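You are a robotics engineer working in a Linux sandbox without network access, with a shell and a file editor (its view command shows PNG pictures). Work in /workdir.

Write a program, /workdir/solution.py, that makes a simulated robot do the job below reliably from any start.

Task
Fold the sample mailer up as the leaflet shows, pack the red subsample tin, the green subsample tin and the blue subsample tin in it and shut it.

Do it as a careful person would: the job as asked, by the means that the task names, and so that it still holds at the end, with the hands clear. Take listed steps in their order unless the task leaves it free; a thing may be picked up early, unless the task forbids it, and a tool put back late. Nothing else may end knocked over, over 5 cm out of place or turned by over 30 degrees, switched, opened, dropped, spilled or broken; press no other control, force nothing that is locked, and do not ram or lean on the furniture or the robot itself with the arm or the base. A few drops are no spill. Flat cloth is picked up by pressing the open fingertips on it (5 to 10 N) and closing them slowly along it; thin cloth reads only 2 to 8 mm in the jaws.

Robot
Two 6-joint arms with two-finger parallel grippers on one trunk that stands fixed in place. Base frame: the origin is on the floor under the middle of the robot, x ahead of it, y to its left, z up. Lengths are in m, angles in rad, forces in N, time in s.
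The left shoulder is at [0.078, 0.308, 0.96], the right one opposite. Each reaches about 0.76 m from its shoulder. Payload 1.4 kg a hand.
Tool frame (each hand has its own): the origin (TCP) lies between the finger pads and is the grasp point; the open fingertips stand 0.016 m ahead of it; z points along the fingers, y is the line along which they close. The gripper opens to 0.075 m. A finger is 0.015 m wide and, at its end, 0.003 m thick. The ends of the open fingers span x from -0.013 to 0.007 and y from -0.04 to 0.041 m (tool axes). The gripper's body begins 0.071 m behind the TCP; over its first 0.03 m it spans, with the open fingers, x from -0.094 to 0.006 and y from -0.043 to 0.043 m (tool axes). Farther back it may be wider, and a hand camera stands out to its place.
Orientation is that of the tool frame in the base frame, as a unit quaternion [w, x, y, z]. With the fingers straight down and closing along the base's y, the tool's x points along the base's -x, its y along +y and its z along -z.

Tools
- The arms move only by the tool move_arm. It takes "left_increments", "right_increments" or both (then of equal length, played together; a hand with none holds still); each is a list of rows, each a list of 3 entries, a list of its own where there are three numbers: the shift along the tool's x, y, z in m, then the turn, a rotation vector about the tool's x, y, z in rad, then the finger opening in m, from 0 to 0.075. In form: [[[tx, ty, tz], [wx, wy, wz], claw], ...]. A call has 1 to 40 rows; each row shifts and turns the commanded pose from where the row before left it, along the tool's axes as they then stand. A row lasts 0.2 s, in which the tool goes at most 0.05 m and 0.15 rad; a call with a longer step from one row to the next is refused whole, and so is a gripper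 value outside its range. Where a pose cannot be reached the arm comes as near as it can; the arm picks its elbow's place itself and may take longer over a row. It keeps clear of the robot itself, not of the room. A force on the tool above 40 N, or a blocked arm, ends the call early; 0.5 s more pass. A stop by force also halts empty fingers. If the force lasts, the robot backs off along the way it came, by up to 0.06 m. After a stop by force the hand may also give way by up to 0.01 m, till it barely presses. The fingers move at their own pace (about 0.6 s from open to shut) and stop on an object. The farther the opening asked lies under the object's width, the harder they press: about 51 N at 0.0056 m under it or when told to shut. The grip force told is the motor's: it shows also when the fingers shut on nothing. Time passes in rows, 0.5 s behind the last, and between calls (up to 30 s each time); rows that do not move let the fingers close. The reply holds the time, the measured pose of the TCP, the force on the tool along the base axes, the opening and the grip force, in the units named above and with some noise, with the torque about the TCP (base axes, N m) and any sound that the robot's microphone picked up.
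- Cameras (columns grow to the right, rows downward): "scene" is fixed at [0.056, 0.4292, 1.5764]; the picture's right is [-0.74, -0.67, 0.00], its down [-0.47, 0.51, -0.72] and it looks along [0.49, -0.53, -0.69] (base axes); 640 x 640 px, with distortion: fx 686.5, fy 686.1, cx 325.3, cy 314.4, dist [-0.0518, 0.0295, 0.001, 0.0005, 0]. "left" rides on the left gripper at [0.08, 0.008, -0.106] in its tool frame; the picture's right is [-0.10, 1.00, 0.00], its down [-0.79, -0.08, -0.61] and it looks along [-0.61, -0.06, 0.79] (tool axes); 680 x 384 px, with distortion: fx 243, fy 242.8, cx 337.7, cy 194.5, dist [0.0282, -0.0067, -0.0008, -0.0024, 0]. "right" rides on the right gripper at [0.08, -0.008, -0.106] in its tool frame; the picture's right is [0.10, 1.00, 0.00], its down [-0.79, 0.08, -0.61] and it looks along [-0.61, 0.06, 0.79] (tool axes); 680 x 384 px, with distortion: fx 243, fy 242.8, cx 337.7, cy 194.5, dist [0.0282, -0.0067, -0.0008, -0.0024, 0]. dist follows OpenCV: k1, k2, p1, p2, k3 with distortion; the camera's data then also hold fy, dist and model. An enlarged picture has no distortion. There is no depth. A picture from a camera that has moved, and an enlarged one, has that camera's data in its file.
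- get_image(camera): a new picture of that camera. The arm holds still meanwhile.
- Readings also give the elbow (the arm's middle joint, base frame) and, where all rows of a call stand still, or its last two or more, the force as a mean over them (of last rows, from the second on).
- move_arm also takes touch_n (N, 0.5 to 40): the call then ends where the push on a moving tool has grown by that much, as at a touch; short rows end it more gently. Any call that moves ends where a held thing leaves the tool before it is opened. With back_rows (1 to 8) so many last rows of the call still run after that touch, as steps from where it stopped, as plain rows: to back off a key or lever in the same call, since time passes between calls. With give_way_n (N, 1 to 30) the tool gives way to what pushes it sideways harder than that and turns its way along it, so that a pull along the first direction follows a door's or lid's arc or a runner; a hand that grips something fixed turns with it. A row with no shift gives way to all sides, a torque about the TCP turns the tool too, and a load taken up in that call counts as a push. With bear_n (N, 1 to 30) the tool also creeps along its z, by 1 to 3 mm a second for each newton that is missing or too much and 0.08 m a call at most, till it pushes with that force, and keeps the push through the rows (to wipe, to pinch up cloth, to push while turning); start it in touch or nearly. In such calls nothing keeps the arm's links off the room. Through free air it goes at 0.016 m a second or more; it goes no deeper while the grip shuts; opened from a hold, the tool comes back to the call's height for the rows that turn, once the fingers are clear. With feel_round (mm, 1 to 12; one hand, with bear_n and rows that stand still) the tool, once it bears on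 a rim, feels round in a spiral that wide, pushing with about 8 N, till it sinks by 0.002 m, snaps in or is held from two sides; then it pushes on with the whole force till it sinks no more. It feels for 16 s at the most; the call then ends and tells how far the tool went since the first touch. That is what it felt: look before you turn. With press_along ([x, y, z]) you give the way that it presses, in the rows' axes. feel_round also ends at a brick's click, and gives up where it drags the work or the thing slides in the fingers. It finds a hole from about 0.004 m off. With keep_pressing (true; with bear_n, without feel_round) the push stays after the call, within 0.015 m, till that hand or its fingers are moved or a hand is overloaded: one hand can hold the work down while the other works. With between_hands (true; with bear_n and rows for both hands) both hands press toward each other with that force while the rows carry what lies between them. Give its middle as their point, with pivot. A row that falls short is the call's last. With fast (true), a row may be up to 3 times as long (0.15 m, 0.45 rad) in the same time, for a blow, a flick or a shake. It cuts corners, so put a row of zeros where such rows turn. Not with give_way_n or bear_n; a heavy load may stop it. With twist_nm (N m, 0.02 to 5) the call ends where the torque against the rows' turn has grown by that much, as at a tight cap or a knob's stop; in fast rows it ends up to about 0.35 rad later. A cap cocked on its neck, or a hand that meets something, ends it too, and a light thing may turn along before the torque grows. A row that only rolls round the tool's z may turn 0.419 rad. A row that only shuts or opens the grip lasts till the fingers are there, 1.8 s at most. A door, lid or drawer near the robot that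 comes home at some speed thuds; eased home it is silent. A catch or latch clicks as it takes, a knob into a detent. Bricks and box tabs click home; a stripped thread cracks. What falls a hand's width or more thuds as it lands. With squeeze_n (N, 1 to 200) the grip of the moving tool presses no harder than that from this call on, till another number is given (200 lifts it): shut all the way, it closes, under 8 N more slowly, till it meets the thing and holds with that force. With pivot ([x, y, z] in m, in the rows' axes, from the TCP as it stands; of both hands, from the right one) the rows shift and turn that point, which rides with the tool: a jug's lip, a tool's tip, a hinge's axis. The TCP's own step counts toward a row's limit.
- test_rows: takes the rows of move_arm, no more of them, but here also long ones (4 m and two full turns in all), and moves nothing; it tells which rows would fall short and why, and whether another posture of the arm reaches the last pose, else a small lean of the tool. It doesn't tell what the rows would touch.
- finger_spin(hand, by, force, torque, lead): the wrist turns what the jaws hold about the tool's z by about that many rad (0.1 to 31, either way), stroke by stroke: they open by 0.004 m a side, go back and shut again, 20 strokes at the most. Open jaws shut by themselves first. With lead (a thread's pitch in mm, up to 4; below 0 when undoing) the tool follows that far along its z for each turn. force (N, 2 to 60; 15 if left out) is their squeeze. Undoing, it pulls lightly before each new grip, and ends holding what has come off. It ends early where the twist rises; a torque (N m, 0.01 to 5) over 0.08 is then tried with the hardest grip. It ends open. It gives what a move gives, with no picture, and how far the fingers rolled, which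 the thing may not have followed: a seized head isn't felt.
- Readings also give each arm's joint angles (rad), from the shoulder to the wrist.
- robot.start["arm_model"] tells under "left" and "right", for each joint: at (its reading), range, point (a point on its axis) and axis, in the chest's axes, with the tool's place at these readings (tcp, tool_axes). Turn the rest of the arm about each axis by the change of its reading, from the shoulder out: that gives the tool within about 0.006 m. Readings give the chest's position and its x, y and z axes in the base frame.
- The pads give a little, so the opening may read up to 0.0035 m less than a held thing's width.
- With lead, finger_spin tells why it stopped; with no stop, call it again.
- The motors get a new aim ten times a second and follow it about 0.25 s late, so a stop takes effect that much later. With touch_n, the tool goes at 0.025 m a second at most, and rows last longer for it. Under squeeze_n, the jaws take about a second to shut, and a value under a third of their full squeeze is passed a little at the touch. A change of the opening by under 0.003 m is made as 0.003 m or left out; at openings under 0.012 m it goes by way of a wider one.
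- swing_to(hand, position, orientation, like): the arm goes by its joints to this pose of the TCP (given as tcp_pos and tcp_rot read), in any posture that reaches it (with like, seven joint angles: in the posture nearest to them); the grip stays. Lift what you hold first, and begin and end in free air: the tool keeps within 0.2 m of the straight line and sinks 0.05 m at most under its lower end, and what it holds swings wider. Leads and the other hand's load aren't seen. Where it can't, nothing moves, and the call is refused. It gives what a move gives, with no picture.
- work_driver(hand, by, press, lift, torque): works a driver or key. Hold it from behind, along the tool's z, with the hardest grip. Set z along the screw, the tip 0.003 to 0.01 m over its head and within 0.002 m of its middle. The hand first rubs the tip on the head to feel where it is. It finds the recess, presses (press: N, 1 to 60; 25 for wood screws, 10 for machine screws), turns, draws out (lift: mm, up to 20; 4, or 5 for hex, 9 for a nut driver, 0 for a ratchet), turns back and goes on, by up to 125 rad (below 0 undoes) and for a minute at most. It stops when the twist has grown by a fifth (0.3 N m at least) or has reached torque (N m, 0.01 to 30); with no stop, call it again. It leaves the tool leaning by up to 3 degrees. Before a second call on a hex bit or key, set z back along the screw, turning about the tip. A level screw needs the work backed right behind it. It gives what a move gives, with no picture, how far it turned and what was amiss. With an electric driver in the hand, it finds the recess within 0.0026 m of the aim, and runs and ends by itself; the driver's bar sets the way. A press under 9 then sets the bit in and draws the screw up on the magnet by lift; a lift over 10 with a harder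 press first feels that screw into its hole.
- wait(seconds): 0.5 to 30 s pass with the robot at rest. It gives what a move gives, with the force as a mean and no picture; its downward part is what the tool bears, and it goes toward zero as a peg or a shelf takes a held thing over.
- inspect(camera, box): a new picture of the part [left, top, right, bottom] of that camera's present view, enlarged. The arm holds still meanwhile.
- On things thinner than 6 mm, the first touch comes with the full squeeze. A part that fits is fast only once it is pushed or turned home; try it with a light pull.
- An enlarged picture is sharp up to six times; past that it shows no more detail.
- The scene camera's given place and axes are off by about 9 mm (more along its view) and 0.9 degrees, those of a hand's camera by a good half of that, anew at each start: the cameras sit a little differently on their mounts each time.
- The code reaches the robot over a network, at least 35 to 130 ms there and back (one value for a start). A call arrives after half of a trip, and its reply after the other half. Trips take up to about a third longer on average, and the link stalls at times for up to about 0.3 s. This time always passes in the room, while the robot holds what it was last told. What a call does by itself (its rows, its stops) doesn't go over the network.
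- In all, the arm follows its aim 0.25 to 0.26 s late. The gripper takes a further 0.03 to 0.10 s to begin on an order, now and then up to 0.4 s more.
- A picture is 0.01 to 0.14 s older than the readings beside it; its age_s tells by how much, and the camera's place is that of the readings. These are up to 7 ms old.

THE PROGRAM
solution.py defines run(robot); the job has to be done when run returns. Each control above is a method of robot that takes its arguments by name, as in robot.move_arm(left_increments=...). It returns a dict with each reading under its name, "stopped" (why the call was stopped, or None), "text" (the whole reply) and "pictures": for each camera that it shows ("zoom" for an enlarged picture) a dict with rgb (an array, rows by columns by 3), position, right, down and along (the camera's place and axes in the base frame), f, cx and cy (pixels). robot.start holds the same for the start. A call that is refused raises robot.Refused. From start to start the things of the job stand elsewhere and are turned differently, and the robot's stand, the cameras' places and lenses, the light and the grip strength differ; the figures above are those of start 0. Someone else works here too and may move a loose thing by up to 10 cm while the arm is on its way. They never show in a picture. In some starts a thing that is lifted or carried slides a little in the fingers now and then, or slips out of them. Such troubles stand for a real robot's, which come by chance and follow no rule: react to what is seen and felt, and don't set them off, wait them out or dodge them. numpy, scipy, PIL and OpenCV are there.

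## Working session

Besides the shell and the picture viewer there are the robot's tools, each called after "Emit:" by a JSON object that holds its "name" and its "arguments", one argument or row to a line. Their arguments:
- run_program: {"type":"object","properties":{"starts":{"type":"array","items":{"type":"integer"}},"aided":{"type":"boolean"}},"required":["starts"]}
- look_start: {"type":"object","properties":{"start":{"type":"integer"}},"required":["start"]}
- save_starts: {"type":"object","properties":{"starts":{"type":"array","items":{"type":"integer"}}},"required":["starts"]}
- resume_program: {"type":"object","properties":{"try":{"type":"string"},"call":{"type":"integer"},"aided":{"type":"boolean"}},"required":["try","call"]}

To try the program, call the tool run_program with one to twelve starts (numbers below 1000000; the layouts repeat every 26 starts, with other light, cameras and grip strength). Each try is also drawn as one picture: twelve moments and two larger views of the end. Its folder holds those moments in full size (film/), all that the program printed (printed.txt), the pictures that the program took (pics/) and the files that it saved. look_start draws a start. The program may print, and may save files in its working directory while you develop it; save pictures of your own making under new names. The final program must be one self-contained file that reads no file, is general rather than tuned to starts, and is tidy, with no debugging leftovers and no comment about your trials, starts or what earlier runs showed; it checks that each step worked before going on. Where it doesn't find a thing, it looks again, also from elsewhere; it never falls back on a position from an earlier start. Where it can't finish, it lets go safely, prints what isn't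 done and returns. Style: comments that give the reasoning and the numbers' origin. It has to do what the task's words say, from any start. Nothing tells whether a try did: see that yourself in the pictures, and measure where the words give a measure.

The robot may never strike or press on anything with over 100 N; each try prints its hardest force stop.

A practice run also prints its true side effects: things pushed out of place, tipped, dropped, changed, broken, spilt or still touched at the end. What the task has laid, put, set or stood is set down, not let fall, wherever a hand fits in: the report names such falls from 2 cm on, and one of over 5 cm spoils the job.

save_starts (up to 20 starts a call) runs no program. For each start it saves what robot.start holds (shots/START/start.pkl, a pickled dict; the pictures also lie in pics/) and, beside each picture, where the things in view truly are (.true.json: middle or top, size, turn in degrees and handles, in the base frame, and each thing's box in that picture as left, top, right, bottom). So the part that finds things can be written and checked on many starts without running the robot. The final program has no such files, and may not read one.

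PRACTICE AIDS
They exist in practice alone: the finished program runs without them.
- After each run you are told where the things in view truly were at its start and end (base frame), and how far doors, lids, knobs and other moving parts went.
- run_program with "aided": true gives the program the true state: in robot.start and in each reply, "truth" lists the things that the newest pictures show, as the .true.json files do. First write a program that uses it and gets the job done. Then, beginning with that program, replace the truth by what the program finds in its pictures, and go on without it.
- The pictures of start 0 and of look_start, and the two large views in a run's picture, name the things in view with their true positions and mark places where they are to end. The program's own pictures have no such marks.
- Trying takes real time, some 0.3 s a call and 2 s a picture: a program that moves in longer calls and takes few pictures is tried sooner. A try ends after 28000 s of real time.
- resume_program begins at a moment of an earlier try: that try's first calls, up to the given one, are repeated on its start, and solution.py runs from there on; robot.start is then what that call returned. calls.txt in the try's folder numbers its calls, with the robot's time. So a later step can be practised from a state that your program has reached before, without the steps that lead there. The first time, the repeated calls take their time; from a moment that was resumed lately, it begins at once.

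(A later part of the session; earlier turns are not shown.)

```bash
cd /workdir; wc -l src/*.py dev.py e.py; cat src/a_arm.py
```

```text
   386 src/a_arm.py
   250 src/b_cal.py
   123 src/c_mailer.py
   349 src/d_see.py
   185 src/dev.py
   649 src/e_hands.py
   360 src/f_job.py
     1 e.py
  2303 total
import itertools
import math

import cv2
import numpy as np
from scipy.spatial.transform import Rotation

HANDS = ("left", "right")
OTHER = {"left": "right", "right": "left"}
TABLE = 0.740                        # height of the table top (m)
TIP = 0.016                          # the fingertips stand this far ahead of the TCP (m)
DOWN = np.diag([-1.0, 1.0, -1.0])    # fingers straight down, closing along the base's y
UP = np.array([0.0, 0.0, 1.0])


class Trouble(Exception):
    """A step cannot be done, or did not work."""


class OutOfReach(Trouble):
    """A pose lies beyond the arm's joints. Nothing has moved."""


def turn(vector):
    """Rotation matrix of a rotation vector (rad)."""
    return cv2.Rodrigues(np.asarray(vector, float))[0]


def rot(axis, degrees):
    """Rotation matrix about 'x', 'y', 'z' or a unit vector."""
    axis = np.eye(3)["xyz".index(axis)] if isinstance(axis, str) else np.asarray(axis, float)
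    return turn(axis * math.radians(degrees))


def rotvec(matrix):
    return Rotation.from_matrix(matrix).as_rotvec()


def skew(vector):
    """The matrix that takes the cross product with this vector from the left."""
    x, y, z = vector
    return np.array([[0, -z, y], [z, 0, -x], [-y, x, 0]])


def unit(vector):
    return vector / np.linalg.norm(vector, axis=-1, keepdims=True)


def sin(degrees):
    return math.sin(math.radians(degrees))


def cos(degrees):
    return math.cos(math.radians(degrees))


def wrap(degrees):
    return (degrees + 180) % 360 - 180


# ---------------------------------------------------------------- the arms

# Measured on this type of arm, per joint from the shoulder out.
PLAY = np.array([7.3, 24.0, 18.9, 21.0, 17.0, 16.0]) * 1e-3     # friction leaves a joint this far short (rad)
SAG = np.array([-0.9, 4.4, 0.9, 2.5, -1.3, -2.2]) * 1e-3        # its steady offset from the command (rad)
GAIN = np.array([80.0, 80.0, 80.0, 10.0, 10.0, 10.0])           # motor stiffness (N m / rad)
FLEX = np.radians([0.06, 0.051, 0.073, 0.41, 0.44, 0.4])        # give behind the encoder (rad / N m)
BACKLASH = np.radians([-0.157, -0.112, -0.029, -0.038, -0.093, -0.046])

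# What differs anew each time, with its spread: six joint zeros, the camera's
# shift and turn on its mount, and the shift and turn of the arm's foot.
CAL_SPREAD = np.r_[0.02, 0.02, 0.02, 0.07, 0.03, 0.04, [0.008] * 3, [0.008] * 3,
                   0.015, 0.006, 0.006, 0.006, 0.015, 0.002]


class Aim:
    """Where a hand is to be: the point between its fingertips, its axes, its
    opening, and the force that it is to put on what it touches."""

    def __init__(self, tip, axes, opening, push=(0, 0, 0)):
        self.tip, self.axes, self.opening = np.array(tip, float), axes, opening
        self.push = np.array(push, float)

    def but(self, **changes):
        return Aim(**{**vars(self), **changes})

    def shifted(self, by):
        return self.but(tip=self.tip + by)

    def drawn_back(self, distance):
        return self.shifted(-distance * self.axes[:, 2])

    def toward(self, other, share):
        return Aim(self.tip + share * (other.tip - self.tip),
                   self.axes @ turn(share * rotvec(self.axes.T @ other.axes)),
                   self.opening + share * (other.opening - self.opening),
                   self.push + share * (other.push - self.push))


class Arm:
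    """One arm: its kinematics as read, and the corrections that give its true pose."""

    JOINTS = [0, 1, 3, 4, 5, 6]     # the third entry of the readings is a fixed dummy

    def __init__(self, start, hand):
        self.hand = hand
        self.side = 1 if hand == "right" else -1
        model = start["arm_model"][hand]
        chest, origin = np.array(start["chest axes"], float).T, np.array(start["chest position"])
        self.zero = np.array(model["at"])[self.JOINTS]
        self.low, self.high = np.array(model["range"])[self.JOINTS].T
        self.points = np.array(model["point"])[self.JOINTS] @ chest.T + origin
        self.joint_axes = unit(np.array(model["axis"])[self.JOINTS] @ chest.T)
        self.tcp0 = chest @ model["tcp"] + origin
        self.axes0 = Rotation.from_matrix(chest @ np.array(model["tool_axes"]).T).as_matrix()
        self.foot = self.points[0]
        self.cal = np.zeros(18)
        self.lead = np.zeros(6)     # side of its play on which each joint lies, -1 to 1
        self.load = np.zeros(6)     # joint torques that the intended push takes
        self.extra = np.zeros(6)    # further torques, learnt from how far the hand lags
        self.read(start)
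        self.rest_here(self.width)

    def chain(self, q):
        """TCP, tool axes, Jacobian and joint points of the ideal arm."""
        R, shift = np.eye(3), np.zeros(3)
        axes, points = np.empty((6, 3)), np.empty((6, 3))
        for i in range(6):
            axes[i], points[i] = R @ self.joint_axes[i], R @ self.points[i] + shift
            R = R @ turn(self.joint_axes[i] * (q[i] - self.zero[i]))
            shift = points[i] - R @ self.points[i]
        tcp = R @ self.tcp0 + shift
        return tcp, R @ self.axes0, np.vstack([np.cross(axes, tcp - points).T, axes.T]), points

    def solve(self, tcp, axes, q, bounds=(-np.inf, np.inf)):
        """Joint angles of the ideal arm for a pose, starting from q, and the miss (m, degrees).

        Where a joint is at its bound, the fingertips keep their place and the hand leans.
        """
        q, (low, high) = np.clip(q, *bounds), bounds
        for _ in range(40):
            at, now, jacobian, _ = self.chain(q)
            error = np.r_[tcp - at + TIP * (axes - now)[:, 2], 0.02 * rotvec(axes @ now.T)]
            jacobian = np.r_[jacobian[:3] - skew(TIP * now[:, 2]) @ jacobian[3:], 0.02 * jacobian[3:]]
            for _ in range(3):
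                step = np.linalg.solve(jacobian.T @ jacobian + 1e-6 * np.eye(6), jacobian.T @ error)
                stuck = (q <= low) & (step < 0) | (q >= high) & (step > 0)
                if not stuck.any():
                    break
                jacobian[:, stuck] = 0
            if np.abs(step).max() < 3e-5:
                break
            q = np.clip(q + step * min(1, 0.3 / np.abs(step).max()), low, high)
        return q, np.linalg.norm(error[:3]), math.degrees(np.linalg.norm(error[3:]) / 0.02)

    def bend(self, q):
        """True minus read joint angles: zeros, backlash, and flex under weight and push."""
        tcp, axes, jacobian, points = self.chain(q)
        centres = np.array([points[1], points[1:3].mean(0), points[2:4].mean(0), points[4], points[5],
                            tcp + axes @ [-0.035, 0, -0.09]])
        mass = np.array([0, 1.2, 1.0, 0.4, 0.4, 0.7])       # rough link masses (kg)
        moment = np.cumsum((mass[:, None] * centres)[::-1], 0)[::-1] - np.cumsum(mass[::-1])[::-1, None] * points
        weight = (np.cross(moment, -9.81 * UP) * jacobian[3:].T).sum(1)
        return self.cal[:6] + BACKLASH * self.lead + FLEX * (weight - self.load)

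    def place(self, q_true):
        """True fingertip point and tool axes for true joint angles."""
        tcp, axes, _, _ = self.chain(q_true)
        tilt = turn(self.cal[15:])
        return tilt @ (tcp + TIP * axes[:, 2] - self.foot) + self.foot + self.cal[12:15], tilt @ axes

    def posture(self, aim, q, margin=0.04, lean=12):
        """Read joint angles that truly bring the hand to an aim, if need be leaning by so many degrees."""
        back = turn(-self.cal[15:])
        axes = back @ aim.axes
        tcp = back @ (aim.tip - self.foot - self.cal[12:15]) + self.foot - TIP * axes[:, 2]
        low, high = self.low + margin, self.high - margin
        low[2] = 0.41 + margin      # near a straight elbow the motors read their own friction as a force stop
        high[3] -= 0.045            # and there the arm model's 6 mm of error make this much at the wrist
        bend = self.bend(q)
        q, miss, self.leant = self.solve(tcp, axes, q + bend, (low + bend, high + bend))
        if miss > 0.0015 or self.leant > lean:
            raise OutOfReach(f"the {self.hand} hand cannot reach {np.round(aim.tip, 3)}")
        return q - self.bend(q)

    def reaches(self, aims, margin=0.06):
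        q = self.q
        try:
            for aim in aims:
                q = self.posture(aim, q, margin, lean=0.5)
        except OutOfReach:
            return False
        return True

    def leaning_back(self, point, lean):
        """Tool axes over a point, the camera toward the shoulder and the hand leaning that way."""
        return rot("z", math.degrees(math.atan2(*(point - self.foot)[1::-1]))) @ rot("y", -lean) @ DOWN

    def pose_in(self, reply):
        w, x, y, z = reply[self.hand + "_tcp_rot"]
        return np.array(reply[self.hand + "_tcp_pos"]), Rotation.from_quat([x, y, z, w]).as_matrix()

    def read(self, reply):
        self.read_pose = self.pose_in(reply)
        self.q_read = self.solve(*self.read_pose, np.array(reply[self.hand + "_joint angles"])[self.JOINTS])[0]
        self.width = reply[self.hand + "_gripper_width"]
        self.grip = reply[self.hand + "_gripper_force"]
        self.force = np.array(reply[self.hand + "_ft_force"])
        self.tip, self.axes = self.place(self.q_read + self.bend(self.q_read))

    def rest_here(self, opening):
        """Take the present pose as command and aim, as the robot does after a stop."""
        self.command, self.q = self.read_pose, self.q_read.copy()
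        self.aim = Aim(self.tip, self.axes, opening)

    def command_for(self, aim):
        """The pose to command so that the soft joints come to rest at the aim.

        Each joint is led by its play in the direction in which it moves, and
        by the deflection that the wanted push takes.
        """
        q = self.posture(aim, self.q)
        _, axes, jacobian, points = self.chain(q)
        self.lead = np.clip(self.lead + (q - self.q) * 8 / PLAY, -1, 1)
        self.load = jacobian.T @ np.r_[aim.push, np.cross(TIP * axes[:, 2], aim.push)] + self.extra
        self.load *= min(1, 0.135 / max(np.abs(self.load / GAIN).max(), 1e-9))     # more lag reads as a blocked arm
        self.q, self.aim = q, aim
        self.play = PLAY.copy()     # the shoulder's friction grows with the reach
        self.play[1] += 0.058 * (np.linalg.norm((points[5] - points[1])[:2]) - 0.35)
        return self.chain(q + self.lead * self.play - SAG + self.load / GAIN)[:2]

    def effort(self, torques):
        """The force at the fingertips that joint torques stand for (N)."""
        return np.linalg.lstsq(self.chain(self.q)[2].T, torques, rcond=1e-3)[0][:3]

    def learn(self, most):
        """Lean on harder by what the hand lags, up to a force of most newtons."""
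        self.extra = self.extra + 0.8 * GAIN * (self.q - self.q_read)
        self.extra *= min(1, most / max(np.linalg.norm(self.effort(self.extra)), 1e-6))

    def nudge(self):
        """A command that takes the joints that stuck short of the aim the rest of the way."""
        error = self.q - self.q_read
        way = np.sign(error)
        centre = self.q - SAG + self.load / GAIN
        now = self.solve(*self.command, self.q)[0]
        held = way * (now - centre + error)
        new = np.where(np.abs(error) > np.r_[1, 1, 1, 3, 3, 5] * 1e-3,
                       centre + way * np.maximum(0.9 * self.play, held), now)
        self.lead = np.clip((new - centre) / self.play, -1, 1)
        return self.chain(new)[:2]


class Rig:
    """Moves both arms through aims given in true coordinates."""

    def __init__(self, robot):
        self.robot = robot
        self.arms = {hand: Arm(robot.start, hand) for hand in HANDS}
        self.clicks = 0

    def send(self, poses, **options):
        """Play commanded poses (per hand a list of TCP, axes, opening). Returns why it stopped, or None."""
        rows, ends = {hand: [] for hand in poses}, {hand: [] for hand in poses}
        now = {hand: self.arms[hand].command for hand in poses}
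        for step in zip(*poses.values()):
            step = dict(zip(poses, step))
            spin = {hand: rotvec(now[hand][1].T @ step[hand][1]) for hand in poses}
            parts = max(math.ceil(max(np.linalg.norm(step[hand][0] - now[hand][0]) / 0.049,
                                      np.linalg.norm(spin[hand]) / 0.148, 1)) for hand in poses)
            for hand, (tcp, _, opening) in step.items():
                shift = (tcp - now[hand][0]) / parts
                for _ in range(parts):
                    at, axes = now[hand]
                    rows[hand].append([(axes.T @ shift).tolist(), (spin[hand] / parts).tolist(),
                                       float(np.clip(opening, 0, 0.075))])
                    now[hand] = at + shift, axes @ turn(spin[hand] / parts)
                    ends[hand].append(now[hand])
        for first in range(0, len(next(iter(rows.values()))), 40):
            reply = self.robot.move_arm(**{hand + "_increments": rows[hand][first:first + 40] for hand in rows},
                                        **options)
            for hand in rows:
                self.arms[hand].command = ends[hand][first:first + 40][-1]
            for arm in self.arms.values():
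                arm.read(reply)
            self.clicks += str(reply.get("heard")).count("click")
            if any("out of reach" in key for key in reply):
                for arm in self.arms.values():
                    arm.rest_here(arm.aim.opening)
                raise Trouble("an arm fell short of its way")
            if reply["stopped"]:
                # Any stop makes both arms let up, so the one that only held on has to bear down again.
                holding = {hand: arm.aim for hand, arm in self.arms.items() if hand not in rows and arm.aim.push.any()}
                for arm in self.arms.values():
                    arm.rest_here(arm.aim.opening)
                if "left the tool" not in reply["stopped"]:
                    raise Trouble(reply["stopped"])
                if holding:
                    self.move(holding)
                return reply["stopped"]
        return None

    def move(self, paths, step=0.03, swing=0.12, hold=0, leaning=False, **options):
        """Go through each hand's aims in straight lines, the hands in step."""
        paths = {hand: path if isinstance(path, list) else [path] for hand, path in paths.items()}
        before = {hand: dict(vars(self.arms[hand])) for hand in paths}
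        poses, length = {hand: [] for hand in paths}, max(map(len, paths.values()))
        try:
            for i in range(length):
                legs = {hand: (self.arms[hand].aim, path[min(i, len(path) - 1)]) for hand, path in paths.items()}
                count = max(math.ceil(max(np.linalg.norm(b.tip - a.tip) / step,
                                          np.linalg.norm(rotvec(a.axes.T @ b.axes)) / swing,
                                          np.linalg.norm(b.push - a.push) / 2.5, 1) - 1e-6) for a, b in legs.values())
                marks = list(range(1, count + 1))
                if i == length - 1 and any(np.linalg.norm(b.tip - a.tip) > 0.013 * count for a, b in legs.values()):
                    marks[-1:] = count - 0.4, count - 0.1, count    # stopped abruptly, the arm overshoots and sticks there
                for hand, (a, b) in legs.items():
                    for k in marks:
                        aim = a.toward(b, k / count)
                        if not leaning:
                            self.arms[hand].extra = before[hand]["extra"] * (1 - k / count) * (i == 0)
                        poses[hand].append(self.arms[hand].command_for(aim) + (aim.opening,))
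        except OutOfReach:
            for hand in paths:
                vars(self.arms[hand]).update(before[hand])
            raise
        return self.send({hand: path + path[-1:] * hold for hand, path in poses.items()}, **options)

    def follow(self, hand, path, most=6.0, within=0.006, **options):
        """Keep a hand to a path against an uncertain load: sideways it gives 8 mm for each newton."""
        arm = self.arms[hand]
        for aim in path:
            for _ in range(3):
                stop = self.move({hand: aim}, leaning=True, **options)
                if stop:
                    return stop
                miss = np.linalg.norm(arm.tip - aim.tip)
                arm.learn(most)
                if miss < within:
                    break
        return None

    def crank(self, hand, path, first, last, lead=10.0, most=4.0, **options):
        """Swing a flap along path(angle), never aiming more than lead degrees ahead of the hand.

        A soft arm that aims far ahead cuts the corner and slips off the flap.
        Returns the angle that the hand has got to.
        """
        arm = self.arms[hand]
        angles = np.arange(first, last + lead, 2.0)
        tips = np.array([path(angle).tip for angle in angles])
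        now, stalled = first, 0
        while now < last - 3 and stalled < 5:
            if self.move({hand: path(min(now + lead, last))}, step=0.008, leaning=True, **options):
                break
            arm.learn(most)
            reached = angles[np.linalg.norm(tips - arm.tip, axis=1).argmin()]
            now, stalled = max(now, reached), 0 if reached > now else stalled + 1
        return now

    def travel(self, goals, hold=0):
        """Go to far aims through free air, joint by joint, which never runs into a joint's end."""
        paths = {}
        ends = {hand: self.arms[hand].posture(goal, self.arms[hand].q) for hand, goal in goals.items()}
        count = max(math.ceil(np.abs((ends[hand] - self.arms[hand].q) / [0.1, 0.1, 0.12, 0.13, 0.12, 0.12]).max())
                    for hand in goals)
        for hand, goal in goals.items():
            arm = self.arms[hand]
            between = [arm.q + (ends[hand] - arm.q) * k / count for k in range(1, count)]
            paths[hand] = [Aim(*arm.place(q + arm.bend(q)), goal.opening) for q in between] + [goal]
        return self.move(paths, step=0.1, swing=0.3, hold=hold)

    def jaws(self, hand, opening, rows=3, **options):
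        """Work the fingers and leave the arm's command as it is."""
        arm = self.arms[hand]
        arm.aim = arm.aim.but(opening=opening)
        return self.send({hand: [arm.command + (opening,)] * rows}, **options)

    def settle(self, *hands):
        """Take up what friction has left of the way to the aim, to about a millimetre."""
        for _ in range(2):
            arms = [self.arms[hand] for hand in hands]
            poses = {arm.hand: [arm.nudge() + (arm.aim.opening,)] for arm in arms
                     if np.linalg.norm(arm.tip - arm.aim.tip) > 0.001}
            if poses:
                self.send(poses)wc: dev.py: No such file or directory
```

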